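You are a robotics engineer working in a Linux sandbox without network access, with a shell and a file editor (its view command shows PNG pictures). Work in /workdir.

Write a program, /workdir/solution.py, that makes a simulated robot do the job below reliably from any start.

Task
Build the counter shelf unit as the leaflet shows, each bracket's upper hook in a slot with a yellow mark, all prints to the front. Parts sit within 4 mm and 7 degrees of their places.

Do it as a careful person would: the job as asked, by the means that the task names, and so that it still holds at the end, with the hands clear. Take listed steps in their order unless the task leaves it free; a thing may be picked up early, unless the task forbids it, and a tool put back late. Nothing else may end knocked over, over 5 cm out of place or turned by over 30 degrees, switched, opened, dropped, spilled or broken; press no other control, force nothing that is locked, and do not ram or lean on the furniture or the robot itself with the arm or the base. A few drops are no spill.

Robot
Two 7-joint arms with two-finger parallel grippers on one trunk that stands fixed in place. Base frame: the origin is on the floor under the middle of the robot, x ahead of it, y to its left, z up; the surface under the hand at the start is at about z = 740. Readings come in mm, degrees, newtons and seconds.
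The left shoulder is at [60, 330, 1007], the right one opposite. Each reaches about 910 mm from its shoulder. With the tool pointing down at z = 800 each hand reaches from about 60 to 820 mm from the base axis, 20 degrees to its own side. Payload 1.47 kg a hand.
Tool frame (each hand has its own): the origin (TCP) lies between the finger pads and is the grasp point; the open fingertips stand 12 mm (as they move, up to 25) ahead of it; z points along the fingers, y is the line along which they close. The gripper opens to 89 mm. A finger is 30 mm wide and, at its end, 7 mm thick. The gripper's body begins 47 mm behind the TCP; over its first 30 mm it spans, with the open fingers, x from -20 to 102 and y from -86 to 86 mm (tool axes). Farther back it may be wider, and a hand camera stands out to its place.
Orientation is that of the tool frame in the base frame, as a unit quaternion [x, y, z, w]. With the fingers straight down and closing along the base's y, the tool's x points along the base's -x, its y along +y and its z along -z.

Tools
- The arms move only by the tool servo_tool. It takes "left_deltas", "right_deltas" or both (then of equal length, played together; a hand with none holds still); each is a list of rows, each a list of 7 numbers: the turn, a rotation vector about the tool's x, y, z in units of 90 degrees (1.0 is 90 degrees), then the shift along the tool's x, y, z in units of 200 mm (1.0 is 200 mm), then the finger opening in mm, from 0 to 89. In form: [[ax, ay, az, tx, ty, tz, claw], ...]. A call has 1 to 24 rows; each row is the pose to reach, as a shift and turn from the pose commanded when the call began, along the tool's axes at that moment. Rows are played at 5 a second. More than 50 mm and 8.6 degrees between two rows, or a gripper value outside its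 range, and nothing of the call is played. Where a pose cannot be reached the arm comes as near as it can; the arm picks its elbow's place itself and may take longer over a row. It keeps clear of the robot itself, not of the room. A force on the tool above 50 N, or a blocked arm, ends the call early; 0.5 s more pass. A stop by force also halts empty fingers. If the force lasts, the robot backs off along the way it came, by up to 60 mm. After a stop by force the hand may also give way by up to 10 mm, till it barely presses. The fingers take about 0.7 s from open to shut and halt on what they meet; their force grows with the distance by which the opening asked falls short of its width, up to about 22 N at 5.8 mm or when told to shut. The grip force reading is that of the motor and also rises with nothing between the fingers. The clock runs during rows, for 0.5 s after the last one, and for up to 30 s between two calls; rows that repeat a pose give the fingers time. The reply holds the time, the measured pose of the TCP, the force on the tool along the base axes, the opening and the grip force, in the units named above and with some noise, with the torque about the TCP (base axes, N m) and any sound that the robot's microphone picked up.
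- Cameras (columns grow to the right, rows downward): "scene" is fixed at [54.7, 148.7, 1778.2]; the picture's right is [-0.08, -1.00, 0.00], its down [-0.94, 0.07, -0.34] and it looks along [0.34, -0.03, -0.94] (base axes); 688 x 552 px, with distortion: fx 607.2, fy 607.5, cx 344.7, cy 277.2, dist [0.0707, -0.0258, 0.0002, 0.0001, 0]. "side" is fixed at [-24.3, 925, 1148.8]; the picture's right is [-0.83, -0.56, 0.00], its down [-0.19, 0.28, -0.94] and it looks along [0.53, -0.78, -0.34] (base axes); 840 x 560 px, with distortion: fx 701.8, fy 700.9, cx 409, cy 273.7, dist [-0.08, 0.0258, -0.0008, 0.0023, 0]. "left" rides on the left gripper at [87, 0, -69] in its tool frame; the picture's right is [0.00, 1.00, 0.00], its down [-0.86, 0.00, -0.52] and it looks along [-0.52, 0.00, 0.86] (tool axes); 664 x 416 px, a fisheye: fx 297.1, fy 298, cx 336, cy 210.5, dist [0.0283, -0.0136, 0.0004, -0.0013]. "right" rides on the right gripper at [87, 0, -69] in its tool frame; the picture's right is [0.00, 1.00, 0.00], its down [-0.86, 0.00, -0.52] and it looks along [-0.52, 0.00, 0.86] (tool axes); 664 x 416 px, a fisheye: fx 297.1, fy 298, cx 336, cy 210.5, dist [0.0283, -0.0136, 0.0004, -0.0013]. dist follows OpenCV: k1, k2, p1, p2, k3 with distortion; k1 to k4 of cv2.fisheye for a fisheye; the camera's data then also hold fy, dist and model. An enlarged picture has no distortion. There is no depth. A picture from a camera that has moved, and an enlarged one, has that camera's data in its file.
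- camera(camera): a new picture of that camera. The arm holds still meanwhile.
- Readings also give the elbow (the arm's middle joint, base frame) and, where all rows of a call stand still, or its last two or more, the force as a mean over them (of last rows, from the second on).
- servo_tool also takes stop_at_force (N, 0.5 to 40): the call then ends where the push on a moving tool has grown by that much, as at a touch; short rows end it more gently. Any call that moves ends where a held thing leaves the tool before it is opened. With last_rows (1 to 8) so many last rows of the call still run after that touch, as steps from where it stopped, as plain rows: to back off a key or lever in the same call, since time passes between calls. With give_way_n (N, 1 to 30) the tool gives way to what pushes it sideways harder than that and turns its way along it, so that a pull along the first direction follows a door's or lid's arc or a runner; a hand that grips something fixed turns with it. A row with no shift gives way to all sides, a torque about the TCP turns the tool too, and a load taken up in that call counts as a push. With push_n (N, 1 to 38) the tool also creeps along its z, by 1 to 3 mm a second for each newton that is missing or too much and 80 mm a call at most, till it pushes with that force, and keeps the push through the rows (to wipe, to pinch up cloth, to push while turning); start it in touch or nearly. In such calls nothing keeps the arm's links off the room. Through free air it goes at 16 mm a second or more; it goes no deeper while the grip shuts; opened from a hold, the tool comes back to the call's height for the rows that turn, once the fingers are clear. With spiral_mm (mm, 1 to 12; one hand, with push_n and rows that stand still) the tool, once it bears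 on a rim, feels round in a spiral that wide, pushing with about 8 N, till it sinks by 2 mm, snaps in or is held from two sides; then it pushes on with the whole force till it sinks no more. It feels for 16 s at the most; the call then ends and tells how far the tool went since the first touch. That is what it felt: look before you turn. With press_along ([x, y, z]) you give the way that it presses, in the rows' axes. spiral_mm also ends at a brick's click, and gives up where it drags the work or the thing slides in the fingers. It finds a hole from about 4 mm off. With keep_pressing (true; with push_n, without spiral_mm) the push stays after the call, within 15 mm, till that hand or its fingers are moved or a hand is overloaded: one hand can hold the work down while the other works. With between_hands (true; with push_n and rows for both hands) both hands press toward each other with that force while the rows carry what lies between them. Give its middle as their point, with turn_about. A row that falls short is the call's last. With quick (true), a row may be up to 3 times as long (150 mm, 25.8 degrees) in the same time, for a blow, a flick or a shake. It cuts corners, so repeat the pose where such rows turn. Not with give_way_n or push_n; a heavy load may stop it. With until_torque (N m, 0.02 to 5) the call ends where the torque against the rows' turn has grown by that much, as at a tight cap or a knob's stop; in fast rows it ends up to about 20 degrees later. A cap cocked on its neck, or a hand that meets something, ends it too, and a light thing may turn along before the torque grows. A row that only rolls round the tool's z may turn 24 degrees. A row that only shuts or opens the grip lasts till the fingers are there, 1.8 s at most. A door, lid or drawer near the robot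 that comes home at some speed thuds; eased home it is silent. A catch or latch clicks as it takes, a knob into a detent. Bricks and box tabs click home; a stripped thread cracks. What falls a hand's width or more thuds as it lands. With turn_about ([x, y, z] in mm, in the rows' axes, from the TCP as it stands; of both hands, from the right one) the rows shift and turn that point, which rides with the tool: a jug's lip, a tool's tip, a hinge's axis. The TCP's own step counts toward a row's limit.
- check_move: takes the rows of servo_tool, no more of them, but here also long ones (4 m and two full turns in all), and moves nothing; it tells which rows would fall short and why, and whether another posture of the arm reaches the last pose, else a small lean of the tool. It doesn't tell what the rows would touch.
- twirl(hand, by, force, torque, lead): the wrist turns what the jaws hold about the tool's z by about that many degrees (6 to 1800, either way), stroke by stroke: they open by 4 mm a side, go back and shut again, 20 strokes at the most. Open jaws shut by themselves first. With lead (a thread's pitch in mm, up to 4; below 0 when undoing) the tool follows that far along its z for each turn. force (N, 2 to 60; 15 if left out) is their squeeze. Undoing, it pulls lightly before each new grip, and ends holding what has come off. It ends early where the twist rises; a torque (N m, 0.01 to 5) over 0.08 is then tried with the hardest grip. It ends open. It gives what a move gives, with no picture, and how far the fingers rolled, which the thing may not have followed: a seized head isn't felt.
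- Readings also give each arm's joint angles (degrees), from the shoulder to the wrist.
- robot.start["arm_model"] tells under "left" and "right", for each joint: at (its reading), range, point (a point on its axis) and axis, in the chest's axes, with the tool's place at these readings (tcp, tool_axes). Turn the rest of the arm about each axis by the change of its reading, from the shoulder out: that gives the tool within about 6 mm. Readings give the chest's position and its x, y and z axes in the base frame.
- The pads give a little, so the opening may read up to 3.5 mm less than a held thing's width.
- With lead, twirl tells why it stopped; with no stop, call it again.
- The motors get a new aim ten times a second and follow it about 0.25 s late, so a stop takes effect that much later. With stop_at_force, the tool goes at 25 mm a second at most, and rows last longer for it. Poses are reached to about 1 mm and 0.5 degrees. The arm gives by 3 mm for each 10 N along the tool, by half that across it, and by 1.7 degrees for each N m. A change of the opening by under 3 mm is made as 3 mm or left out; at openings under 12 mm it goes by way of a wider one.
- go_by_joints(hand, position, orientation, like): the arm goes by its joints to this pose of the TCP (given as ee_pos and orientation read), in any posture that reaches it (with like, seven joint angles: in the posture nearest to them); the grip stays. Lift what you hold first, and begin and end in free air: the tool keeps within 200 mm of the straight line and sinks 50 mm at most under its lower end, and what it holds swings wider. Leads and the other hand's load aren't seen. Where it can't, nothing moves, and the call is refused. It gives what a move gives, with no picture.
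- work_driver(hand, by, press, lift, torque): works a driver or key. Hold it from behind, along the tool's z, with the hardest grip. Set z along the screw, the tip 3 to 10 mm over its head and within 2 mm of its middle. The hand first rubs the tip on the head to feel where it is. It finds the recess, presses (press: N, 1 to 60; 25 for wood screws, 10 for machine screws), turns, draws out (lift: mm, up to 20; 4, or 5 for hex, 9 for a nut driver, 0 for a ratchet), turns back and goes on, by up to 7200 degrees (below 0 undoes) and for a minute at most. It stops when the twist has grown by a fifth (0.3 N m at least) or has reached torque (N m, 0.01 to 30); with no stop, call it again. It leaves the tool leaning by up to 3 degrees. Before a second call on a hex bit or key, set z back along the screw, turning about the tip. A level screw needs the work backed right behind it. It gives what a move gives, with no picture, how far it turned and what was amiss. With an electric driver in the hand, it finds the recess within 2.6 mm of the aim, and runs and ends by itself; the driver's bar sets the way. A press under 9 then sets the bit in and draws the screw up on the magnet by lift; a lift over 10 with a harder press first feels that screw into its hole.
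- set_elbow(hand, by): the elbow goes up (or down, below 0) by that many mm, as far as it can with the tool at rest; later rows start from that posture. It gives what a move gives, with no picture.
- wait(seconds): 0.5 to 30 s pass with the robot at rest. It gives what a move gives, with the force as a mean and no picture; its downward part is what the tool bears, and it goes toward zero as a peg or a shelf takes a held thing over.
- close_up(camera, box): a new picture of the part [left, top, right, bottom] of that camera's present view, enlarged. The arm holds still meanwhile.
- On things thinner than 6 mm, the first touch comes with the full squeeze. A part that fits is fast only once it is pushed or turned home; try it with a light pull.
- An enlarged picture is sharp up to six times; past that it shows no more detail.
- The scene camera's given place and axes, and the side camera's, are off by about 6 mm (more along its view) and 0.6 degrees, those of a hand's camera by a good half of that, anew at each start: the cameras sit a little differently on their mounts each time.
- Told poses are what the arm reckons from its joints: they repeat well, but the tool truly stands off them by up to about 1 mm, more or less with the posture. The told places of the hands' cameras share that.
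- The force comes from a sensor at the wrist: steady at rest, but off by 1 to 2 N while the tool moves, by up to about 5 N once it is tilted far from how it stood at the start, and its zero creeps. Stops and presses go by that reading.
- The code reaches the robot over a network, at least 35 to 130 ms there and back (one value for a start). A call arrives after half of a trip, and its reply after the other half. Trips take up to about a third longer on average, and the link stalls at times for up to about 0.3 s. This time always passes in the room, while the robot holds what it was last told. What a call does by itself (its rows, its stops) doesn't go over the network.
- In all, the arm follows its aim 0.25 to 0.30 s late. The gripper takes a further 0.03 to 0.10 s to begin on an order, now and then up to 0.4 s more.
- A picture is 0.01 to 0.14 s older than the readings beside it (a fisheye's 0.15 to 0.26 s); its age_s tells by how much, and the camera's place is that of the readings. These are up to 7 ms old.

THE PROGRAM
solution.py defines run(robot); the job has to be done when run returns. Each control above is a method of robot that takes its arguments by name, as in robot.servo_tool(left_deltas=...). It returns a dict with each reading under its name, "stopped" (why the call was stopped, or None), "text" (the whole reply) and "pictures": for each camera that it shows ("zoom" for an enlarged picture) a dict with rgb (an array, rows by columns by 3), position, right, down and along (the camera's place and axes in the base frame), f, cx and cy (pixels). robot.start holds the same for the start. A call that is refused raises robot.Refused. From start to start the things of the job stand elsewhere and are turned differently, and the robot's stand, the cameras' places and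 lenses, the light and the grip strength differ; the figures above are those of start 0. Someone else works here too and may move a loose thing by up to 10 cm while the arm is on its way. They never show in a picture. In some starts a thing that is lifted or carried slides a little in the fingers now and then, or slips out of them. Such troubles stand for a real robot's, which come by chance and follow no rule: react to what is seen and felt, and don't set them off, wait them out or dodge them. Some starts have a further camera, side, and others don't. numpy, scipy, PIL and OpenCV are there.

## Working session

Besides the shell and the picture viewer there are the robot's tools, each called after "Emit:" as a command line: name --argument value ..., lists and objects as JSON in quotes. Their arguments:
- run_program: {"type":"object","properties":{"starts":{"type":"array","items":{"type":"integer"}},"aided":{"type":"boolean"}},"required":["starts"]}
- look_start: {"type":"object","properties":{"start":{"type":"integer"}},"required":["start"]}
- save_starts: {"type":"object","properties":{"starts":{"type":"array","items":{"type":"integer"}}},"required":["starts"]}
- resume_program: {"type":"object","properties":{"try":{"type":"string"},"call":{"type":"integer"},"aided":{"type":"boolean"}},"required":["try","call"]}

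Start 0 reads:
time: 0.0
left_ee_pos: [441.1, 270.7, 1064.5]
left_orientation: [-0.001, 1.0, 0.0, 0.0]
left_force: [0.0, 0.0, 0.0]
left_ft_torque: [0.0, 0.0, 0.0]
left_opening: 88.8
left_finger_force: 0.1
left_joint angles: [66.9, -28.6, -45.6, 118.5, -20.2, 82.8, -152.3]
left_elbow: [52.0, 444.1, 1282.0]
right_ee_pos: [432.6, -164.9, 1058.8]
right_orientation: [0.0, 1.0, 0.0, 0.001]
right_force: [0.0, 0.0, 0.0]
right_ft_torque: [0.0, 0.0, 0.0]
right_opening: 88.8
right_finger_force: 0.0
right_joint angles: [84.9, -24.3, -50.1, 115.9, -18.7, 80.7, -139.5]
right_elbow: [92.2, -423.0, 1288.1]
chest position: [-0.0, 0.0, 1007.1]
chest axes: [[1.0, 0.0004, 0.0], [-0.0004, 1.0, 0.0], [0.0, 0.0, 1.0]]
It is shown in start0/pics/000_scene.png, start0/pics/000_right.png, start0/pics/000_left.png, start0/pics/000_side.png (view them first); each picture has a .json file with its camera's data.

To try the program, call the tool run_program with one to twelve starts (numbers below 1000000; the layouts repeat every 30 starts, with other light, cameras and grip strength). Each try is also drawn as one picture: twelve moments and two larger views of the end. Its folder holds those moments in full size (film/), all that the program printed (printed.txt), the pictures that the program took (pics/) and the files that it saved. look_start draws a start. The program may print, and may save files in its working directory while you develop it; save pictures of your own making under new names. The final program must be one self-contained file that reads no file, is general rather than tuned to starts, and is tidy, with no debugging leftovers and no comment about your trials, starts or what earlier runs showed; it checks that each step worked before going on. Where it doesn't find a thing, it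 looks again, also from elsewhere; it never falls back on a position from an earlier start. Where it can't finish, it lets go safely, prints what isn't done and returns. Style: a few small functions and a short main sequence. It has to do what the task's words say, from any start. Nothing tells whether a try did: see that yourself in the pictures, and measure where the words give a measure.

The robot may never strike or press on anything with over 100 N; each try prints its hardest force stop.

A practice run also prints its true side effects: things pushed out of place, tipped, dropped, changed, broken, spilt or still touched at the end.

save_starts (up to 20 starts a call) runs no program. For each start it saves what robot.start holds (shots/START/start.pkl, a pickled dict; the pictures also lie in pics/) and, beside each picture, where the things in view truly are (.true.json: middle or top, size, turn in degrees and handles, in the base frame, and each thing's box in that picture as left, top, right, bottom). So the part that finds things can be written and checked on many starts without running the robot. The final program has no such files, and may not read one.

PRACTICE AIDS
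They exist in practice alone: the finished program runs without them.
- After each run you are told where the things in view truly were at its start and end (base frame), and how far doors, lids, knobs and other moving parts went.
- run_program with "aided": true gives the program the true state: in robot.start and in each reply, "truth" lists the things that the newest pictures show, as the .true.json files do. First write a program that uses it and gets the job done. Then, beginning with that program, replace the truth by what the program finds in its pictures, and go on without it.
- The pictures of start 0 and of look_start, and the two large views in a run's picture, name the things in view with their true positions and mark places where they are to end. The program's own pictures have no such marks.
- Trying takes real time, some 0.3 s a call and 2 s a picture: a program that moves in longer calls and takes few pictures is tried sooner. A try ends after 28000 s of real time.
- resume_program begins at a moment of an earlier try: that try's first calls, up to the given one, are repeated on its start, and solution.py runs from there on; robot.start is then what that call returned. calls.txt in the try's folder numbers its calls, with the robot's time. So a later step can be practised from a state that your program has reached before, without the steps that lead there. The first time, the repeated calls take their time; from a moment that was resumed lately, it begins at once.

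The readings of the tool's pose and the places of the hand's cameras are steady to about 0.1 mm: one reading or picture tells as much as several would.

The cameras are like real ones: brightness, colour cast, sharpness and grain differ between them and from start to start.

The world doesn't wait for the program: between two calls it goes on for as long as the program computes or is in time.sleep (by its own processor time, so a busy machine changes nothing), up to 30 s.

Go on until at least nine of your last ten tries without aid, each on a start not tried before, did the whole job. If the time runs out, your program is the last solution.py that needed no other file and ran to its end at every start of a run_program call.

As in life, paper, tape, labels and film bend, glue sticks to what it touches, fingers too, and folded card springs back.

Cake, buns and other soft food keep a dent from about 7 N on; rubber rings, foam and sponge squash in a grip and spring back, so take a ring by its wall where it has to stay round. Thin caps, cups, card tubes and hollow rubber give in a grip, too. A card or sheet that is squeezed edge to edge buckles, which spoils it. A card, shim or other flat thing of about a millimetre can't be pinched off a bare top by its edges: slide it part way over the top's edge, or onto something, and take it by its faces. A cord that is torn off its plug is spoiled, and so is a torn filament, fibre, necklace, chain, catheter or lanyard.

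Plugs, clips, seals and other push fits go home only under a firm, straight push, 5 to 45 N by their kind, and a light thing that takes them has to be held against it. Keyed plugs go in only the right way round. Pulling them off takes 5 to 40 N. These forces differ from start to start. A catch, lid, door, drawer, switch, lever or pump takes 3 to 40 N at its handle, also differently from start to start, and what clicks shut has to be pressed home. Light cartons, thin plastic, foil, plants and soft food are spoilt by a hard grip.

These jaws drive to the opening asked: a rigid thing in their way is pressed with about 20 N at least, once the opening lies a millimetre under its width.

```bash
cd /workdir; ls -laR . | head -60; for f in start0/pics/*.json; do echo $f; cat $f; echo; done
```

```text
.:
total 16
drwxr-xr-x  4 agent agent 4096 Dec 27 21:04 .
drwxr-xr-x 22 root  root  4096 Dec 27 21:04 ..
drwxr-xr-x  2 agent agent 4096 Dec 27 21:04 pics
drwxr-xr-x  3 agent agent 4096 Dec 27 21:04 start0

./pics:
total 8
drwxr-xr-x 2 agent agent 4096 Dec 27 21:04 .
drwxr-xr-x 4 agent agent 4096 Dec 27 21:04 ..

./start0:
total 12
drwxr-xr-x 3 agent agent 4096 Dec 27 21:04 .
drwxr-xr-x 4 agent agent 4096 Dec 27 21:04 ..
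drwxr-xr-x 2 agent agent 4096 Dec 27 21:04 pics

./start0/pics:
total 2120
drwxr-xr-x 2 agent agent   4096 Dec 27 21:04 .
drwxr-xr-x 3 agent agent   4096 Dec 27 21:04 ..
-rw-r--r-- 1 agent agent    267 Jan  1  1970 000_left.json
-rw-r--r-- 1 agent agent 408420 Jan  1  1970 000_left.png
-rw-r--r-- 1 agent agent    262 Jan  1  1970 000_right.json
-rw-r--r-- 1 agent agent 416753 Jan  1  1970 000_right.png
-rw-r--r-- 1 agent agent    273 Jan  1  1970 000_scene.json
-rw-r--r-- 1 agent agent 605591 Jan  1  1970 000_scene.png
-rw-r--r-- 1 agent agent    273 Jan  1  1970 000_side.json
-rw-r--r-- 1 agent agent 709813 Jan  1  1970 000_side.png
start0/pics/000_left.json
{"position": [354.0, 270.2, 1134.0], "right": [-0.0003, 1.0, 0.0], "down": [0.8556, 0.0003, 0.5176], "along": [0.5177, 0.0001, -0.8556], "f": 297.1, "cx": 336.0, "cy": 210.5, "fy": 298.0, "dist": [0.0283, -0.0136, 0.0004, -0.0013], "model": "fisheye", "age_s": 0.172}
start0/pics/000_right.json
{"position": [345.9, -164.6, 1127.9], "right": [0.0001, 1.0, -0.0], "down": [0.855, -0.0, 0.5186], "along": [0.5186, -0.0, -0.855], "f": 297.1, "cx": 336.0, "cy": 210.5, "fy": 298.0, "dist": [0.0283, -0.0136, 0.0004, -0.0013], "model": "fisheye", "age_s": 0.198}
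start0/pics/000_scene.json
{"position": [54.7, 148.7, 1778.2], "right": [-0.0753, -0.9972, 0.0], "down": [-0.938, 0.0708, -0.3394], "along": [0.3385, -0.0256, -0.9406], "f": 607.2, "cx": 344.7, "cy": 277.2, "fy": 607.5, "dist": [0.0707, -0.0258, 0.0002, 0.0001, 0], "model": "radial", "age_s": 0.099}
start0/pics/000_side.json
{"position": [-24.3, 925.0, 1148.8], "right": [-0.8256, -0.5643, 0.0], "down": [-0.1944, 0.2844, -0.9388], "along": [0.5297, -0.775, -0.3445], "f": 701.8, "cx": 409.0, "cy": 273.7, "fy": 700.9, "dist": [-0.08, 0.0258, -0.0008, 0.0023, 0], "model": "radial", "age_s": 0.101}
```

View /workdir/start0/pics/000_scene.png

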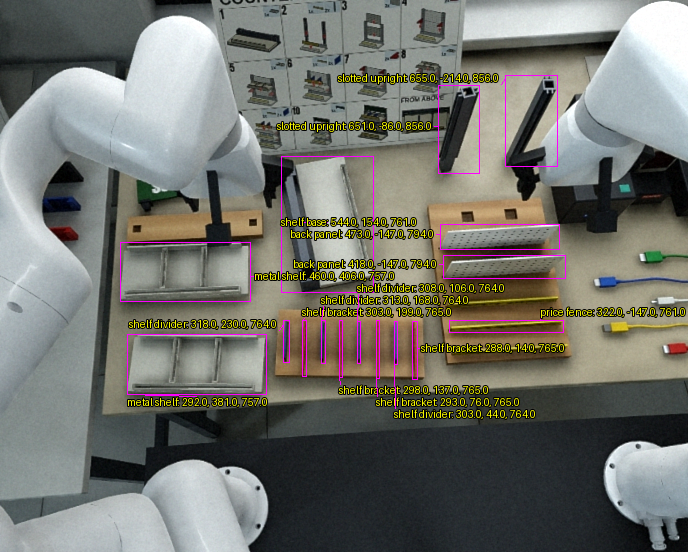

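View /workdir/start0/pics/000_right.png

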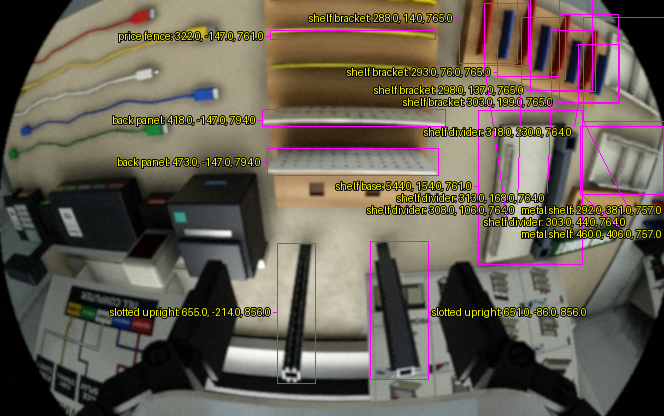

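View /workdir/start0/pics/000_left.png

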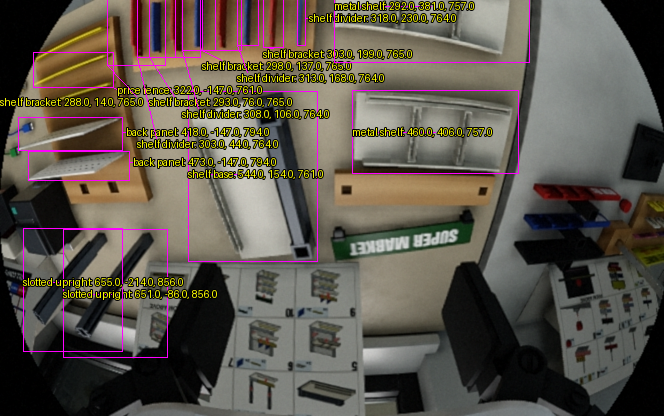

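View /workdir/start0/pics/000_side.png

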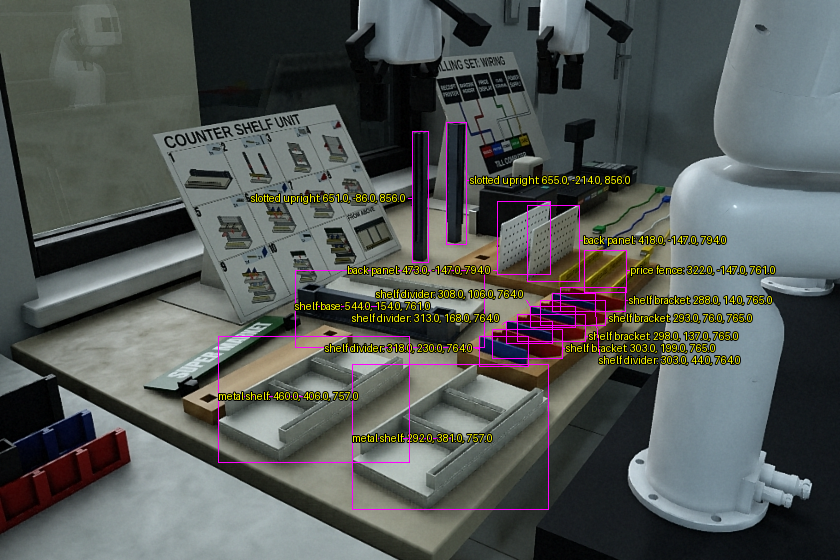

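Emit:
save_starts --starts '[0,1,2,3,4,5,6,7,8,9,10,11,12,13,14,15,16,17,18,19]'

```text
shots/0: start.pkl, pics/000_scene.true.json, pics/000_right.true.json, pics/000_left.true.json, pics/000_side.true.json
shots/1: start.pkl, pics/000_scene.true.json, pics/000_right.true.json, pics/000_left.true.json, pics/000_side.true.json
shots/2: start.pkl, pics/000_scene.true.json, pics/000_right.true.json, pics/000_left.true.json, pics/000_side.true.json
shots/3: start.pkl, pics/000_scene.true.json, pics/000_right.true.json, pics/000_left.true.json, pics/000_side.true.json
shots/4: start.pkl, pics/000_scene.true.json, pics/000_right.true.json, pics/000_left.true.json, pics/000_side.true.json
shots/5: start.pkl, pics/000_scene.true.json, pics/000_right.true.json, pics/000_left.true.json, pics/000_side.true.json
shots/6: start.pkl, pics/000_scene.true.json, pics/000_right.true.json, pics/000_left.true.json, pics/000_side.true.json
shots/7: start.pkl, pics/000_scene.true.json, pics/000_right.true.json, pics/000_left.true.json, pics/000_side.true.json
shots/8: start.pkl, pics/000_scene.true.json, pics/000_right.true.json, pics/000_left.true.json, pics/000_side.true.json
shots/9: start.pkl, pics/000_scene.true.json, pics/000_right.true.json, pics/000_left.true.json, pics/000_side.true.json
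shots/10: start.pkl, pics/000_scene.true.json, pics/000_right.true.json, pics/000_left.true.json, pics/000_side.true.json
shots/11: start.pkl, pics/000_scene.true.json, pics/000_right.true.json, pics/000_left.true.json, pics/000_side.true.json
shots/12: start.pkl, pics/000_scene.true.json, pics/000_right.true.json, pics/000_left.true.json, pics/000_side.true.json
shots/13: start.pkl, pics/000_scene.true.json, pics/000_right.true.json, pics/000_left.true.json, pics/000_side.true.json
shots/14: start.pkl, pics/000_scene.true.json, pics/000_right.true.json, pics/000_left.true.json, pics/000_side.true.json
shots/15: start.pkl, pics/000_scene.true.json, pics/000_right.true.json, pics/000_left.true.json, pics/000_side.true.json
shots/16: start.pkl, pics/000_scene.true.json, pics/000_right.true.json, pics/000_left.true.json, pics/000_side.true.json
shots/17: start.pkl, pics/000_scene.true.json, pics/000_right.true.json, pics/000_left.true.json, pics/000_side.true.json
shots/18: start.pkl, pics/000_scene.true.json, pics/000_right.true.json, pics/000_left.true.json, pics/000_side.true.json
shots/19: start.pkl, pics/000_scene.true.json, pics/000_right.true.json, pics/000_left.true.json, pics/000_side.true.json
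```

```bash
cd /workdir; ls -R shots | head -40; nproc; free -g; python3 -c "import cv2,scipy,numpy;print(cv2.__version__,scipy.__version__,numpy.__version__)"; python3 --version; pip list 2>/dev/null
```

```text
shots:
0
1
10
11
12
13
14
15
16
17
18
19
2
3
4
5
6
7
8
9

shots/0:
pics
start.pkl

shots/0/pics:
000_left.json
000_left.png
000_left.true.json
000_right.json
000_right.png
000_right.true.json
000_scene.json
000_scene.png
000_scene.true.json
000_side.json
000_side.png
000_side.true.json

2
               total        used        free      shared  buff/cache   available
Mem:               3           0           3           0           0           3
Swap:              0           0           0
4.12.0 1.16.1 2.3.5
Python 3.13.15
```

Emit:
save_starts --starts '[20,21,22,23,24,25,26,27,28,29]'

```text
shots/20: start.pkl, pics/000_scene.true.json, pics/000_right.true.json, pics/000_left.true.json, pics/000_side.true.json
shots/21: start.pkl, pics/000_scene.true.json, pics/000_right.true.json, pics/000_left.true.json, pics/000_side.true.json
shots/22: start.pkl, pics/000_scene.true.json, pics/000_right.true.json, pics/000_left.true.json, pics/000_side.true.json
shots/23: start.pkl, pics/000_scene.true.json, pics/000_right.true.json, pics/000_left.true.json, pics/000_side.true.json
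shots/24: start.pkl, pics/000_scene.true.json, pics/000_right.true.json, pics/000_left.true.json, pics/000_side.true.json
shots/25: start.pkl, pics/000_scene.true.json, pics/000_right.true.json, pics/000_left.true.json, pics/000_side.true.json
shots/26: start.pkl, pics/000_scene.true.json, pics/000_right.true.json, pics/000_left.true.json, pics/000_side.true.json
shots/27: start.pkl, pics/000_scene.true.json, pics/000_right.true.json, pics/000_left.true.json, pics/000_side.true.json
shots/28: start.pkl, pics/000_scene.true.json, pics/000_right.true.json, pics/000_left.true.json, pics/000_side.true.json
shots/29: start.pkl, pics/000_scene.true.json, pics/000_right.true.json, pics/000_left.true.json, pics/000_side.true.json
```

```bash
cd /workdir; cat shots/0/pics/000_scene.true.json; echo; python3 -c "
import pickle
s=pickle.load(open('shots/0/start.pkl','rb'))
for k,v in s.items():
    if k=='pictures':
        for c,p in v.items(): print(c,{a:(b if a!='rgb' else b.shape) for a,b in p.items()})
    else: print(k,v)
"
```

```text
{"time_s": 0.0, "things": [{"name": "shelf base", "centre": [544.0, 154.0, 761.0], "size": [250.0, 130.0, 43.0], "yaw": 8.0, "tilt": 0, "foot_top_z": [740.0, 783.0], "box": [281, 156, 373, 292]}, {"name": "slotted upright", "centre": [651.0, -86.0, 856.0], "size": [34.0, 20.0, 232.0], "yaw": 101.0, "tilt": 0, "foot_top_z": [740.0, 972.0], "box": [438, 85, 479, 173]}, {"name": "back panel", "centre": [418.0, -147.0, 794.0], "size": [187.0, 3.0, 97.0], "yaw": -90.0, "tilt": 3, "foot_top_z": [746.0, 843.0], "box": [443, 255, 565, 278]}, {"name": "slotted upright", "centre": [655.0, -214.0, 856.0], "size": [34.0, 20.0, 232.0], "yaw": -4.0, "tilt": 0, "foot_top_z": [740.0, 972.0], "box": [505, 75, 557, 166]}, {"name": "back panel", "centre": [473.0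, -147.0, 794.0], "size": [187.0, 3.0, 97.0], "yaw": -90.0, "tilt": 3, "foot_top_z": [746.0, 843.0], "box": [440, 224, 559, 249]}, {"name": "shelf bracket", "centre": [303.0, 199.0, 765.0], "size": [3.0, 97.0, 42.0], "yaw": -95.0, "tilt": 0, "foot_top_z": [744.0, 786.0], "box": [302, 320, 306, 376]}, {"name": "shelf divider", "centre": [318.0, 230.0, 764.0], "size": [66.0, 3.0, 40.0], "yaw": -5.0, "tilt": 1, "foot_top_z": [744.0, 784.0], "box": [283, 320, 289, 362]}, {"name": "shelf bracket", "centre": [298.0, 137.0, 765.0], "size": [3.0, 97.0, 42.0], "yaw": -95.0, "tilt": 0, "foot_top_z": [744.0, 786.0], "box": [339, 320, 342, 377]}, {"name": "shelf divider", "centre": [313.0, 168.0, 764.0], "size": [66.0, 3.0, 40.0], "yaw": -5.0, "tilt": 1, "foot_top_z": [744.0, 784.0], "box": [321, 320, 325, 363]}, {"name": "metal shelf", "centre": [292.0, 381.0, 757.0], "size": [223.0, 92.0, 34.0], "yaw": -94.0, "tilt": 0, "foot_top_z": [740.0, 774.0], "box": [127, 334, 266, 394]}, {"name": "price fence", "centre": [322.0, -147.0, 761.0], "size": [190.0, 3.0, 30.0], "yaw": -90.0, "tilt": 0, "foot_top_z": [746.0, 776.0], "box": [449, 320, 563, 332]}, {"name": "shelf bracket", "centre": [293.0, 76.0, 765.0], "size": [3.0, 97.0, 42.0], "yaw": -95.0, "tilt": 0, "foot_top_z": [744.0, 786.0], "box": [376, 320, 379, 378]}, {"name": "shelf divider", "centre": [308.0, 106.0, 764.0], "size": [66.0, 3.0, 40.0], "yaw": -5.0, "tilt": 1, "foot_top_z": [744.0, 784.0], "box": [357, 321, 360, 363]}, {"name": "shelf bracket", "centre": [288.0, 14.0, 765.0], "size": [3.0, 97.0, 42.0], "yaw": -95.0, "tilt": 0, "foot_top_z": [744.0, 786.0], "box": [412, 321, 417, 379]}, {"name": "shelf divider", "centre": [303.0, 44.0, 764.0], "size": [66.0, 3.0, 40.0], "yaw": -5.0, "tilt": 1, "foot_top_z": [744.0, 784.0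], "box": [394, 321, 397, 364]}, {"name": "metal shelf", "centre": [460.0, 406.0, 757.0], "size": [223.0, 92.0, 34.0], "yaw": -91.0, "tilt": 0, "foot_top_z": [740.0, 774.0], "box": [120, 242, 250, 301]}]}
stopped None
text time: 0.0
left_ee_pos: [441.1, 270.7, 1064.5]
left_orientation: [-0.001, 1.0, 0.0, 0.0]
left_force: [0.0, 0.0, 0.0]
left_ft_torque: [0.0, 0.0, 0.0]
left_opening: 88.8
left_finger_force: 0.1
left_joint angles: [66.9, -28.6, -45.6, 118.5, -20.2, 82.8, -152.3]
left_elbow: [52.0, 444.1, 1282.0]
right_ee_pos: [432.6, -164.9, 1058.8]
right_orientation: [0.0, 1.0, 0.0, 0.001]
right_force: [0.0, 0.0, 0.0]
right_ft_torque: [0.0, 0.0, 0.0]
right_opening: 88.8
right_finger_force: 0.0
right_joint angles: [84.9, -24.3, -50.1, 115.9, -18.7, 80.7, -139.5]
right_elbow: [92.2, -423.0, 1288.1]
chest position: [-0.0, 0.0, 1007.1]
chest axes: [[1.0, 0.0004, 0.0], [-0.0004, 1.0, 0.0], [0.0, 0.0, 1.0]]
time 0.0
left_ee_pos [441.1, 270.7, 1064.5]
left_orientation [-0.001, 1.0, 0.0, 0.0]
left_force [0.0, 0.0, 0.0]
left_ft_torque [0.0, 0.0, 0.0]
left_opening 88.8
left_finger_force 0.1
left_joint angles [66.9, -28.6, -45.6, 118.5, -20.2, 82.8, -152.3]
left_elbow [52.0, 444.1, 1282.0]
right_ee_pos [432.6, -164.9, 1058.8]
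right_orientation [0.0, 1.0, 0.0, 0.001]
right_force [0.0, 0.0, 0.0]
right_ft_torque [0.0, 0.0, 0.0]
right_opening 88.8
right_finger_force 0.0
right_joint angles [84.9, -24.3, -50.1, 115.9, -18.7, 80.7, -139.5]
right_elbow [92.2, -423.0, 1288.1]
chest position [-0.0, 0.0, 1007.1]
chest axes [[1.0, 0.0004, 0.0], [-0.0004, 1.0, 0.0], [0.0, 0.0, 1.0]]
scene {'position': array([  54.7,  148.7, 1778.2]), 'right': array([-0.0753, -0.9972,  0.    ]), 'down': array([-0.938 ,  0.0708, -0.3394]), 'along': array([ 0.3385, -0.0256, -0.9406]), 'f': 607.2, 'cx': 344.7, 'cy': 277.2, 'fy': 607.5, 'dist': array([ 0.0707, -0.0258,  0.0002,  0.0001,  0.    ]), 'model': 'radial', 'age_s': 0.099, 'rgb': (552, 688, 3)}
right {'position': array([ 345.9, -164.6, 1127.9]), 'right': array([ 1.e-04,  1.e+00, -0.e+00]), 'down': array([ 0.855 , -0.    ,  0.5186]), 'along': array([ 0.5186, -0.    , -0.855 ]), 'f': 297.1, 'cx': 336.0, 'cy': 210.5, 'fy': 298.0, 'dist': array([ 0.0283, -0.0136,  0.0004, -0.0013]), 'model': 'fisheye', 'age_s': 0.198, 'rgb': (416, 664, 3)}
left {'position': array([ 354. ,  270.2, 1134. ]), 'right': array([-3.e-04,  1.e+00,  0.e+00]), 'down': array([8.556e-01, 3.000e-04, 5.176e-01]), 'along': array([ 5.177e-01,  1.000e-04, -8.556e-01]), 'f': 297.1, 'cx': 336.0, 'cy': 210.5, 'fy': 298.0, 'dist': array([ 0.0283, -0.0136,  0.0004, -0.0013]), 'model': 'fisheye', 'age_s': 0.172, 'rgb': (416, 664, 3)}
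side {'position': array([ -24.3,  925. , 1148.8]), 'right': array([-0.8256, -0.5643,  0.    ]), 'down': array([-0.1944,  0.2844, -0.9388]), 'along': array([ 0.5297, -0.775 , -0.3445]), 'f': 701.8, 'cx': 409.0, 'cy': 273.7, 'fy': 700.9, 'dist': array([-0.08  ,  0.0258, -0.0008,  0.0023,  0.    ]), 'model': 'radial', 'age_s': 0.101, 'rgb': (560, 840, 3)}
arm_model {'left': {'at': [66.94, -28.58, -45.64, 118.48, -20.18, 82.83, -152.31], 'range': [[-175.0, 175.0], [-116.0, 118.0], [-175.0, 175.0], [-3.0, 181.0], [-175.0, 175.0], [-95.0, 178.0], [-175.0, 175.0]], 'point': [[60.0, 330.0, 0.0], [60.0, 330.0, 0.0], [5.1, 459.0, 257.3], [52.3, 444.0, 274.9], [373.7, 305.8, 304.3], [373.7, 305.8, 304.3], [441.1, 270.5, 207.3]], 'axis': [[0.0, 0.0, -1.0], [0.9201, 0.3917, 0.0], [0.1874, -0.4402, -0.8781], [0.3975, 0.8515, -0.342], [-0.8789, 0.4604, 0.1248], [0.464, 0.8858, 0.0002], [-0.0002, -0.0002, 1.0]], 'slides': [False, False, False, False, False, False, False], 'tcp': [441.1, 270.6, 57.5], 'tool_axes': [[-1.0, -0.0007, -0.0002], [-0.0007, 1.0, 0.0002], [0.0002, 0.0002, -1.0]]}, 'right': {'at': [84.89, -24.28, -50.12, 115.85, -18.7, 80.71, -139.49], 'range': [[-175.0, 175.0], [-116.0, 118.0], [-175.0, 175.0], [-3.0, 181.0], [-175.0, 175.0], [-95.0, 178.0], [-175.0, 175.0]], 'point': [[60.0, -330.0, 0.0], [60.0, -330.0, 0.0], [49.3, -450.0, 267.1], [92.1, -423.0, 280.9], [374.3, -214.7, 298.5], [374.3, -214.7, 298.5], [432.2, -165.3, 201.6]], 'axis': [[0.0, 0.0, 1.0], [-0.996, 0.089, 0.0], [-0.0366, -0.4096, 0.9115], [-0.5764, 0.7538, 0.3156], [0.7506, 0.641, -0.1602], [-0.6495, 0.7603, -0.0009], [0.0015, 0.0001, -1.0]], 'slides': [False, False, False, False, False, False, False], 'tcp': [432.4, -165.3, 51.8], 'tool_axes': [[-1.0, 0.0, -0.0015], [0.0, 1.0, 0.0001], [0.0015, 0.0001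, -1.0]]}}
```

View /workdir/shots/0/pics/000_scene.png

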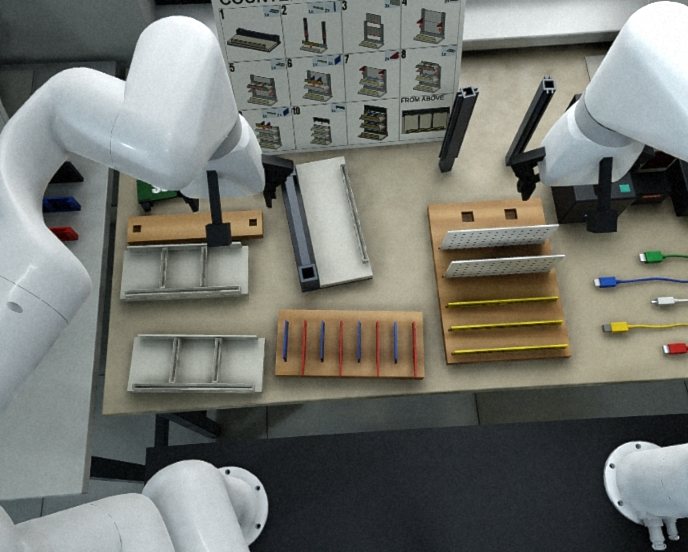

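```bash
cd /workdir; mkdir -p w; cat > w/mont.py <<'E'
import sys,cv2,numpy as np
def mont(files,out,cols=3,scale=1.0,labels=None):
    ims=[cv2.imread(f) for f in files]
    h=max(i.shape[0] for i in ims); w=max(i.shape[1] for i in ims)
    rows=(len(ims)+cols-1)//cols
    M=np.zeros((rows*h,cols*w,3),np.uint8)
    for k,i in enumerate(ims):
        r,c=divmod(k,cols)
        M[r*h:r*h+i.shape[0],c*w:c*w+i.shape[1]]=i
        cv2.putText(M,(labels[k] if labels else files[k][-28:]),(c*w+5,r*h+18),0,0.55,(0,255,255),1)
    if scale!=1: M=cv2.resize(M,None,fx=scale,fy=scale,interpolation=cv2.INTER_AREA)
    cv2.imwrite(out,M)
if __name__=='__main__':
    mont(sys.argv[4:],sys.argv[1],int(sys.argv[2]),float(sys.argv[3]))
E
python3 w/mont.py w/m1.png 3 1 shots/{1,2,3,4,5,6}/pics/000_scene.png
python3 - <<'E'
import json,glob
for s in range(30):
    T={}
    for f in glob.glob(f'/workdir/shots/{s}/pics/*.true.json'):
        for t in json.load(open(f))['things']:
            T[(t['name'],tuple(t['centre']))]=t
    if s<4:
        print('start',s)
        for k in sorted(T): t=T[k]; print('  ',{a:b for a,b in t.items() if a!='box'})
    else:
        from collections import Counter
        print(s,dict(Counter(k[0] for k in T)), len(glob.glob(f'/workdir/shots/{s}/pics/*.png')))
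E
```

```text
start 0
   {'name': 'back panel', 'centre': [418.0, -147.0, 794.0], 'size': [187.0, 3.0, 97.0], 'yaw': -90.0, 'tilt': 3, 'foot_top_z': [746.0, 843.0]}
   {'name': 'back panel', 'centre': [473.0, -147.0, 794.0], 'size': [187.0, 3.0, 97.0], 'yaw': -90.0, 'tilt': 3, 'foot_top_z': [746.0, 843.0]}
   {'name': 'metal shelf', 'centre': [292.0, 381.0, 757.0], 'size': [223.0, 92.0, 34.0], 'yaw': -94.0, 'tilt': 0, 'foot_top_z': [740.0, 774.0]}
   {'name': 'metal shelf', 'centre': [460.0, 406.0, 757.0], 'size': [223.0, 92.0, 34.0], 'yaw': -91.0, 'tilt': 0, 'foot_top_z': [740.0, 774.0]}
   {'name': 'price fence', 'centre': [322.0, -147.0, 761.0], 'size': [190.0, 3.0, 30.0], 'yaw': -90.0, 'tilt': 0, 'foot_top_z': [746.0, 776.0]}
   {'name': 'shelf base', 'centre': [544.0, 154.0, 761.0], 'size': [250.0, 130.0, 43.0], 'yaw': 8.0, 'tilt': 0, 'foot_top_z': [740.0, 783.0]}
   {'name': 'shelf bracket', 'centre': [288.0, 14.0, 765.0], 'size': [3.0, 97.0, 42.0], 'yaw': -95.0, 'tilt': 0, 'foot_top_z': [744.0, 786.0]}
   {'name': 'shelf bracket', 'centre': [293.0, 76.0, 765.0], 'size': [3.0, 97.0, 42.0], 'yaw': -95.0, 'tilt': 0, 'foot_top_z': [744.0, 786.0]}
   {'name': 'shelf bracket', 'centre': [298.0, 137.0, 765.0], 'size': [3.0, 97.0, 42.0], 'yaw': -95.0, 'tilt': 0, 'foot_top_z': [744.0, 786.0]}
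   {'name': 'shelf bracket', 'centre': [303.0, 199.0, 765.0], 'size': [3.0, 97.0, 42.0], 'yaw': -95.0, 'tilt': 0, 'foot_top_z': [744.0, 786.0]}
   {'name': 'shelf divider', 'centre': [303.0, 44.0, 764.0], 'size': [66.0, 3.0, 40.0], 'yaw': -5.0, 'tilt': 1, 'foot_top_z': [744.0, 784.0]}
   {'name': 'shelf divider', 'centre': [308.0, 106.0, 764.0], 'size': [66.0, 3.0, 40.0], 'yaw': -5.0, 'tilt': 1, 'foot_top_z': [744.0, 784.0]}
   {'name': 'shelf divider', 'centre': [313.0, 168.0, 764.0], 'size': [66.0, 3.0, 40.0], 'yaw': -5.0, 'tilt': 1, 'foot_top_z': [744.0, 784.0]}
   {'name': 'shelf divider', 'centre': [318.0, 230.0, 764.0], 'size': [66.0, 3.0, 40.0], 'yaw': -5.0, 'tilt': 1, 'foot_top_z': [744.0, 784.0]}
   {'name': 'slotted upright', 'centre': [651.0, -86.0, 856.0], 'size': [34.0, 20.0, 232.0], 'yaw': 101.0, 'tilt': 0, 'foot_top_z': [740.0, 972.0]}
   {'name': 'slotted upright', 'centre': [655.0, -214.0, 856.0], 'size': [34.0, 20.0, 232.0], 'yaw': -4.0, 'tilt': 0, 'foot_top_z': [740.0, 972.0]}
start 1
   {'name': 'back panel', 'centre': [416.0, -143.0, 794.0], 'size': [187.0, 3.0, 97.0], 'yaw': -95.0, 'tilt': 3, 'foot_top_z': [746.0, 843.0]}
   {'name': 'back panel', 'centre': [471.0, -148.0, 794.0], 'size': [187.0, 3.0, 97.0], 'yaw': -95.0, 'tilt': 3, 'foot_top_z': [746.0, 843.0]}
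   {'name': 'metal shelf', 'centre': [305.0, 399.0, 757.0], 'size': [223.0, 92.0, 34.0], 'yaw': -100.0, 'tilt': 0, 'foot_top_z': [740.0, 774.0]}
   {'name': 'metal shelf', 'centre': [479.0, 381.0, 757.0], 'size': [223.0, 92.0, 34.0], 'yaw': -86.0, 'tilt': 0, 'foot_top_z': [740.0, 774.0]}
   {'name': 'price fence', 'centre': [321.0, -135.0, 761.0], 'size': [190.0, 3.0, 30.0], 'yaw': -95.0, 'tilt': 0, 'foot_top_z': [746.0, 776.0]}
   {'name': 'shelf base', 'centre': [545.0, 182.0, 761.0], 'size': [250.0, 130.0, 43.0], 'yaw': -180.0, 'tilt': 0, 'foot_top_z': [740.0, 783.0]}
   {'name': 'shelf bracket', 'centre': [313.0, 11.0, 765.0], 'size': [3.0, 97.0, 42.0], 'yaw': -91.0, 'tilt': 0, 'foot_top_z': [744.0, 786.0]}
   {'name': 'shelf bracket', 'centre': [314.0, 73.0, 765.0], 'size': [3.0, 97.0, 42.0], 'yaw': -91.0, 'tilt': 0, 'foot_top_z': [744.0, 786.0]}
   {'name': 'shelf bracket', 'centre': [315.0, 135.0, 765.0], 'size': [3.0, 97.0, 42.0], 'yaw': -91.0, 'tilt': 0, 'foot_top_z': [744.0, 786.0]}
   {'name': 'shelf bracket', 'centre': [316.0, 197.0, 765.0], 'size': [3.0, 97.0, 42.0], 'yaw': -91.0, 'tilt': 0, 'foot_top_z': [744.0, 786.0]}
   {'name': 'shelf divider', 'centre': [327.0, 42.0, 764.0], 'size': [66.0, 3.0, 40.0], 'yaw': -1.0, 'tilt': 1, 'foot_top_z': [744.0, 784.0]}
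   {'name': 'shelf divider', 'centre': [328.0, 104.0, 764.0], 'size': [66.0, 3.0, 40.0], 'yaw': -1.0, 'tilt': 1, 'foot_top_z': [744.0, 784.0]}
   {'name': 'shelf divider', 'centre': [329.0, 166.0, 764.0], 'size': [66.0, 3.0, 40.0], 'yaw': -1.0, 'tilt': 1, 'foot_top_z': [744.0, 784.0]}
   {'name': 'shelf divider', 'centre': [329.0, 228.0, 764.0], 'size': [66.0, 3.0, 40.0], 'yaw': -1.0, 'tilt': 1, 'foot_top_z': [744.0, 784.0]}
   {'name': 'slotted upright', 'centre': [627.0, -48.0, 856.0], 'size': [34.0, 20.0, 232.0], 'yaw': -117.0, 'tilt': 0, 'foot_top_z': [740.0, 972.0]}
   {'name': 'slotted upright', 'centre': [677.0, -144.0, 856.0], 'size': [34.0, 20.0, 232.0], 'yaw': 54.0, 'tilt': 0, 'foot_top_z': [740.0, 972.0]}
start 2
   {'name': 'back panel', 'centre': [408.0, -47.0, 794.0], 'size': [187.0, 3.0, 97.0], 'yaw': -88.0, 'tilt': 3, 'foot_top_z': [746.0, 843.0]}
   {'name': 'back panel', 'centre': [463.0, -45.0, 794.0], 'size': [187.0, 3.0, 97.0], 'yaw': -88.0, 'tilt': 3, 'foot_top_z': [746.0, 843.0]}
   {'name': 'metal shelf', 'centre': [296.0, 486.0, 757.0], 'size': [223.0, 92.0, 34.0], 'yaw': -96.0, 'tilt': 0, 'foot_top_z': [740.0, 774.0]}
   {'name': 'metal shelf', 'centre': [427.0, 489.0, 757.0], 'size': [223.0, 92.0, 34.0], 'yaw': -92.0, 'tilt': 0, 'foot_top_z': [740.0, 774.0]}
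   {'name': 'price fence', 'centre': [313.0, -50.0, 761.0], 'size': [190.0, 3.0, 30.0], 'yaw': -88.0, 'tilt': 0, 'foot_top_z': [746.0, 776.0]}
   {'name': 'shelf base', 'centre': [488.0, 205.0, 761.0], 'size': [250.0, 130.0, 43.0], 'yaw': -92.0, 'tilt': 0, 'foot_top_z': [740.0, 783.0]}
   {'name': 'shelf bracket', 'centre': [299.0, 114.0, 765.0], 'size': [3.0, 97.0, 42.0], 'yaw': -94.0, 'tilt': 0, 'foot_top_z': [744.0, 786.0]}
   {'name': 'shelf bracket', 'centre': [303.0, 176.0, 765.0], 'size': [3.0, 97.0, 42.0], 'yaw': -94.0, 'tilt': 0, 'foot_top_z': [744.0, 786.0]}
   {'name': 'shelf bracket', 'centre': [307.0, 238.0, 765.0], 'size': [3.0, 97.0, 42.0], 'yaw': -94.0, 'tilt': 0, 'foot_top_z': [744.0, 786.0]}
   {'name': 'shelf bracket', 'centre': [312.0, 299.0, 765.0], 'size': [3.0, 97.0, 42.0], 'yaw': -94.0, 'tilt': 0, 'foot_top_z': [744.0, 786.0]}
   {'name': 'shelf divider', 'centre': [314.0, 144.0, 764.0], 'size': [66.0, 3.0, 40.0], 'yaw': -4.0, 'tilt': 1, 'foot_top_z': [744.0, 784.0]}
   {'name': 'shelf divider', 'centre': [318.0, 206.0, 764.0], 'size': [66.0, 3.0, 40.0], 'yaw': -4.0, 'tilt': 1, 'foot_top_z': [744.0, 784.0]}
   {'name': 'shelf divider', 'centre': [323.0, 268.0, 764.0], 'size': [66.0, 3.0, 40.0], 'yaw': -4.0, 'tilt': 1, 'foot_top_z': [744.0, 784.0]}
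   {'name': 'shelf divider', 'centre': [327.0, 330.0, 764.0], 'size': [66.0, 3.0, 40.0], 'yaw': -4.0, 'tilt': 1, 'foot_top_z': [744.0, 784.0]}
   {'name': 'slotted upright', 'centre': [602.0, 139.0, 856.0], 'size': [34.0, 20.0, 232.0], 'yaw': -124.0, 'tilt': 0, 'foot_top_z': [740.0, 972.0]}
   {'name': 'slotted upright', 'centre': [622.0, 0.0, 856.0], 'size': [34.0, 20.0, 232.0], 'yaw': 4.0, 'tilt': 0, 'foot_top_z': [740.0, 972.0]}
start 3
   {'name': 'back panel', 'centre': [468.0, -147.0, 794.0], 'size': [187.0, 3.0, 97.0], 'yaw': -90.0, 'tilt': 3, 'foot_top_z': [746.0, 843.0]}
   {'name': 'back panel', 'centre': [523.0, -147.0, 794.0], 'size': [187.0, 3.0, 97.0], 'yaw': -90.0, 'tilt': 3, 'foot_top_z': [746.0, 843.0]}
   {'name': 'metal shelf', 'centre': [349.0, 385.0, 757.0], 'size': [223.0, 92.0, 34.0], 'yaw': -93.0, 'tilt': 0, 'foot_top_z': [740.0, 774.0]}
   {'name': 'metal shelf', 'centre': [481.0, 398.0, 757.0], 'size': [223.0, 92.0, 34.0], 'yaw': -98.0, 'tilt': 0, 'foot_top_z': [740.0, 774.0]}
   {'name': 'price fence', 'centre': [372.0, -147.0, 761.0], 'size': [190.0, 3.0, 30.0], 'yaw': -90.0, 'tilt': 0, 'foot_top_z': [746.0, 776.0]}
   {'name': 'shelf base', 'centre': [581.0, 69.0, 761.0], 'size': [250.0, 130.0, 43.0], 'yaw': -6.0, 'tilt': 0, 'foot_top_z': [740.0, 783.0]}
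   {'name': 'shelf bracket', 'centre': [362.0, 12.0, 765.0], 'size': [3.0, 97.0, 42.0], 'yaw': -90.0, 'tilt': 0, 'foot_top_z': [744.0, 786.0]}
   {'name': 'shelf bracket', 'centre': [362.0, 74.0, 765.0], 'size': [3.0, 97.0, 42.0], 'yaw': -90.0, 'tilt': 0, 'foot_top_z': [744.0, 786.0]}
   {'name': 'shelf bracket', 'centre': [362.0, 136.0, 765.0], 'size': [3.0, 97.0, 42.0], 'yaw': -90.0, 'tilt': 0, 'foot_top_z': [744.0, 786.0]}
   {'name': 'shelf bracket', 'centre': [362.0, 198.0, 765.0], 'size': [3.0, 97.0, 42.0], 'yaw': -90.0, 'tilt': 0, 'foot_top_z': [744.0, 786.0]}
   {'name': 'shelf divider', 'centre': [375.0, 43.0, 764.0], 'size': [66.0, 3.0, 40.0], 'yaw': 0.0, 'tilt': 1, 'foot_top_z': [744.0, 784.0]}
   {'name': 'shelf divider', 'centre': [375.0, 105.0, 764.0], 'size': [66.0, 3.0, 40.0], 'yaw': 0.0, 'tilt': 1, 'foot_top_z': [744.0, 784.0]}
   {'name': 'shelf divider', 'centre': [375.0, 167.0, 764.0], 'size': [66.0, 3.0, 40.0], 'yaw': 0.0, 'tilt': 1, 'foot_top_z': [744.0, 784.0]}
   {'name': 'shelf divider', 'centre': [375.0, 229.0, 764.0], 'size': [66.0, 3.0, 40.0], 'yaw': 0.0, 'tilt': 1, 'foot_top_z': [744.0, 784.0]}
   {'name': 'slotted upright', 'centre': [290.0, -128.0, 856.0], 'size': [34.0, 20.0, 232.0], 'yaw': -107.0, 'tilt': 0, 'foot_top_z': [740.0, 972.0]}
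   {'name': 'slotted upright', 'centre': [674.0, -48.0, 856.0], 'size': [34.0, 20.0, 232.0], 'yaw': 19.0, 'tilt': 0, 'foot_top_z': [740.0, 972.0]}
4 {'shelf base': 1, 'slotted upright': 2, 'back panel': 2, 'shelf bracket': 4, 'shelf divider': 4, 'metal shelf': 2, 'price fence': 1} 4
5 {'shelf base': 1, 'slotted upright': 2, 'back panel': 2, 'shelf bracket': 4, 'shelf divider': 4, 'metal shelf': 2, 'price fence': 1} 4
6 {'shelf base': 1, 'slotted upright': 2, 'back panel': 2, 'shelf bracket': 4, 'shelf divider': 4, 'metal shelf': 2, 'price fence': 1} 4
7 {'shelf base': 1, 'slotted upright': 2, 'back panel': 2, 'shelf bracket': 4, 'shelf divider': 4, 'metal shelf': 2, 'price fence': 1} 4
8 {'shelf base': 1, 'slotted upright': 2, 'back panel': 2, 'shelf bracket': 4, 'shelf divider': 4, 'metal shelf': 2, 'price fence': 1} 4
9 {'shelf base': 1, 'slotted upright': 2, 'back panel': 2, 'shelf bracket': 4, 'shelf divider': 4, 'metal shelf': 2, 'price fence': 1} 4
10 {'shelf base': 1, 'slotted upright': 2, 'back panel': 2, 'shelf bracket': 4, 'shelf divider': 4, 'metal shelf': 2, 'price fence': 1} 4
11 {'shelf base': 1, 'slotted upright': 2, 'back panel': 2, 'shelf bracket': 4, 'shelf divider': 4, 'metal shelf': 2, 'price fence': 1} 4
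12 {'shelf base': 1, 'slotted upright': 2, 'back panel': 2, 'shelf bracket': 4, 'shelf divider': 4, 'metal shelf': 2, 'price fence': 1} 4
13 {'shelf base': 1, 'slotted upright': 2, 'back panel': 2, 'shelf bracket': 4, 'shelf divider': 4, 'metal shelf': 2, 'price fence': 1} 4
14 {'shelf base': 1, 'slotted upright': 2, 'back panel': 2, 'shelf bracket': 4, 'shelf divider': 4, 'metal shelf': 2, 'price fence': 1} 4
15 {'shelf base': 1, 'slotted upright': 2, 'back panel': 2, 'shelf bracket': 4, 'shelf divider': 4, 'metal shelf': 2, 'price fence': 1} 4
16 {'shelf base': 1, 'slotted upright': 2, 'back panel': 2, 'shelf bracket': 4, 'shelf divider': 4, 'metal shelf': 2, 'price fence': 1} 4
17 {'shelf base': 1, 'slotted upright': 2, 'back panel': 2, 'shelf bracket': 4, 'shelf divider': 4, 'metal shelf': 2, 'price fence': 1} 4
18 {'shelf base': 1, 'slotted upright': 2, 'back panel': 2, 'shelf bracket': 4, 'shelf divider': 4, 'metal shelf': 2, 'price fence': 1} 4
19 {'shelf base': 1, 'slotted upright': 2, 'back panel': 2, 'shelf bracket': 4, 'shelf divider': 4, 'metal shelf': 2, 'price fence': 1} 4
20 {'shelf base': 1, 'slotted upright': 2, 'back panel': 2, 'shelf bracket': 4, 'shelf divider': 4, 'metal shelf': 2, 'price fence': 1} 4
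21 {'shelf base': 1, 'slotted upright': 2, 'back panel': 2, 'shelf bracket': 4, 'shelf divider': 4, 'metal shelf': 2, 'price fence': 1} 4
22 {'shelf base': 1, 'slotted upright': 2, 'back panel': 2, 'shelf bracket': 4, 'shelf divider': 4, 'metal shelf': 2, 'price fence': 1} 4
23 {'shelf base': 1, 'slotted upright': 2, 'back panel': 2, 'shelf bracket': 4, 'shelf divider': 4, 'metal shelf': 2, 'price fence': 1} 4
24 {'shelf base': 1, 'slotted upright': 2, 'back panel': 2, 'shelf bracket': 4, 'shelf divider': 4, 'metal shelf': 2, 'price fence': 1} 4
25 {'shelf base': 1, 'slotted upright': 2, 'back panel': 2, 'shelf bracket': 4, 'shelf divider': 4, 'metal shelf': 2, 'price fence': 1} 4
26 {'shelf base': 1, 'slotted upright': 2, 'back panel': 2, 'shelf bracket': 4, 'shelf divider': 4, 'metal shelf': 2, 'price fence': 1} 4
27 {'shelf base': 1, 'slotted upright': 2, 'back panel': 2, 'shelf bracket': 4, 'shelf divider': 4, 'metal shelf': 2, 'price fence': 1} 4
28 {'shelf base': 1, 'slotted upright': 2, 'back panel': 2, 'shelf bracket': 4, 'shelf divider': 4, 'metal shelf': 2, 'price fence': 1} 4
29 {'shelf base': 1, 'slotted upright': 2, 'back panel': 2, 'shelf bracket': 4, 'shelf divider': 4, 'metal shelf': 2, 'price fence': 1} 4
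```

View /workdir/w/m1.png

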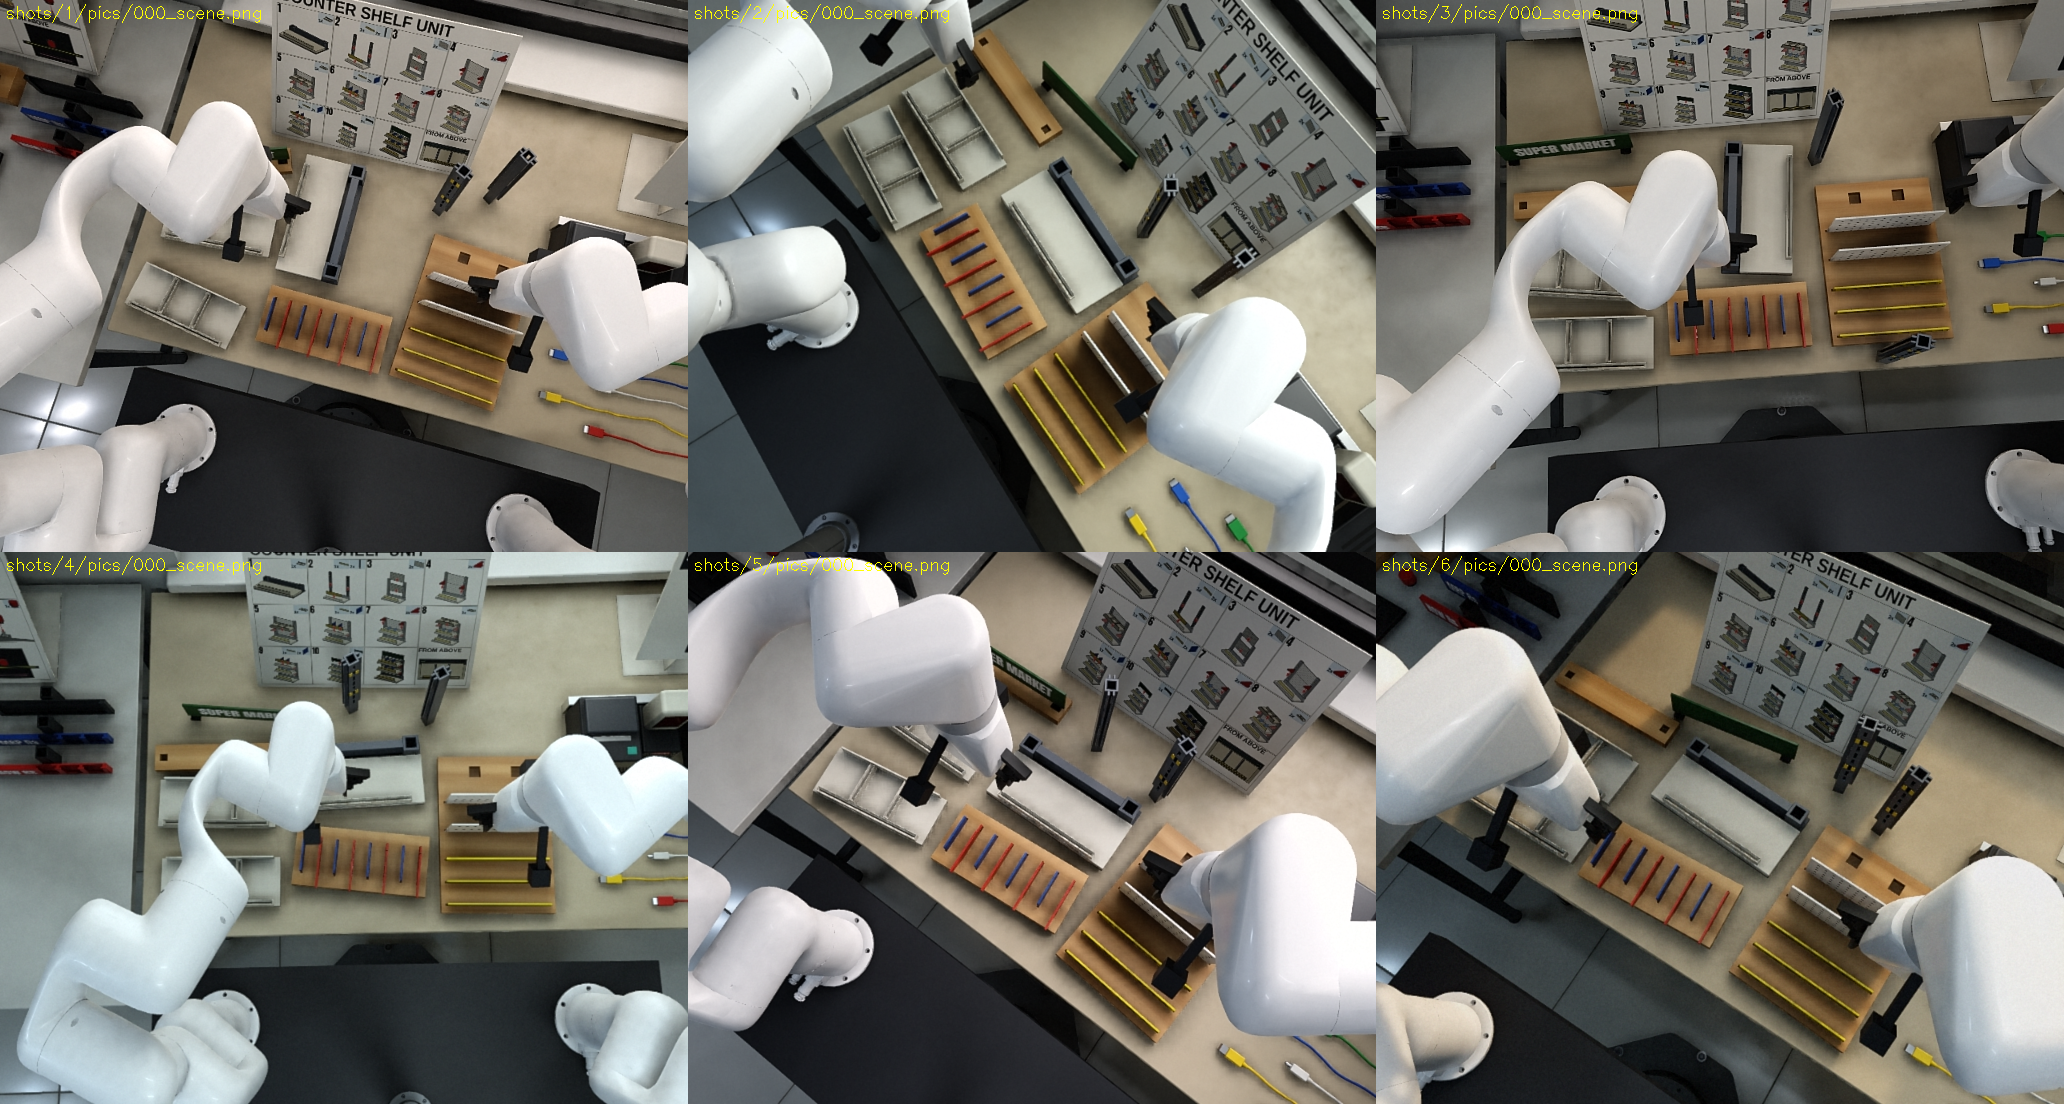

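```bash
cd /workdir; cat > solution.py <<'E'
import numpy as np
def run(robot):
    r=robot.close_up(camera="side", box=[150,100,410,320])
    print(r['text'])
    z=r['pictures']['zoom']
    print({k:(v if k!='rgb' else v.shape) for k,v in z.items()})
    robot.close_up(camera="scene", box=[210,0,470,155])
    robot.close_up(camera="scene", box=[210,0,340,100])
    robot.close_up(camera="scene", box=[335,0,465,100])
    robot.close_up(camera="scene", box=[335,60,465,160])
    robot.close_up(camera="scene", box=[230,60,360,160])
E
```

```text
(no output)
```

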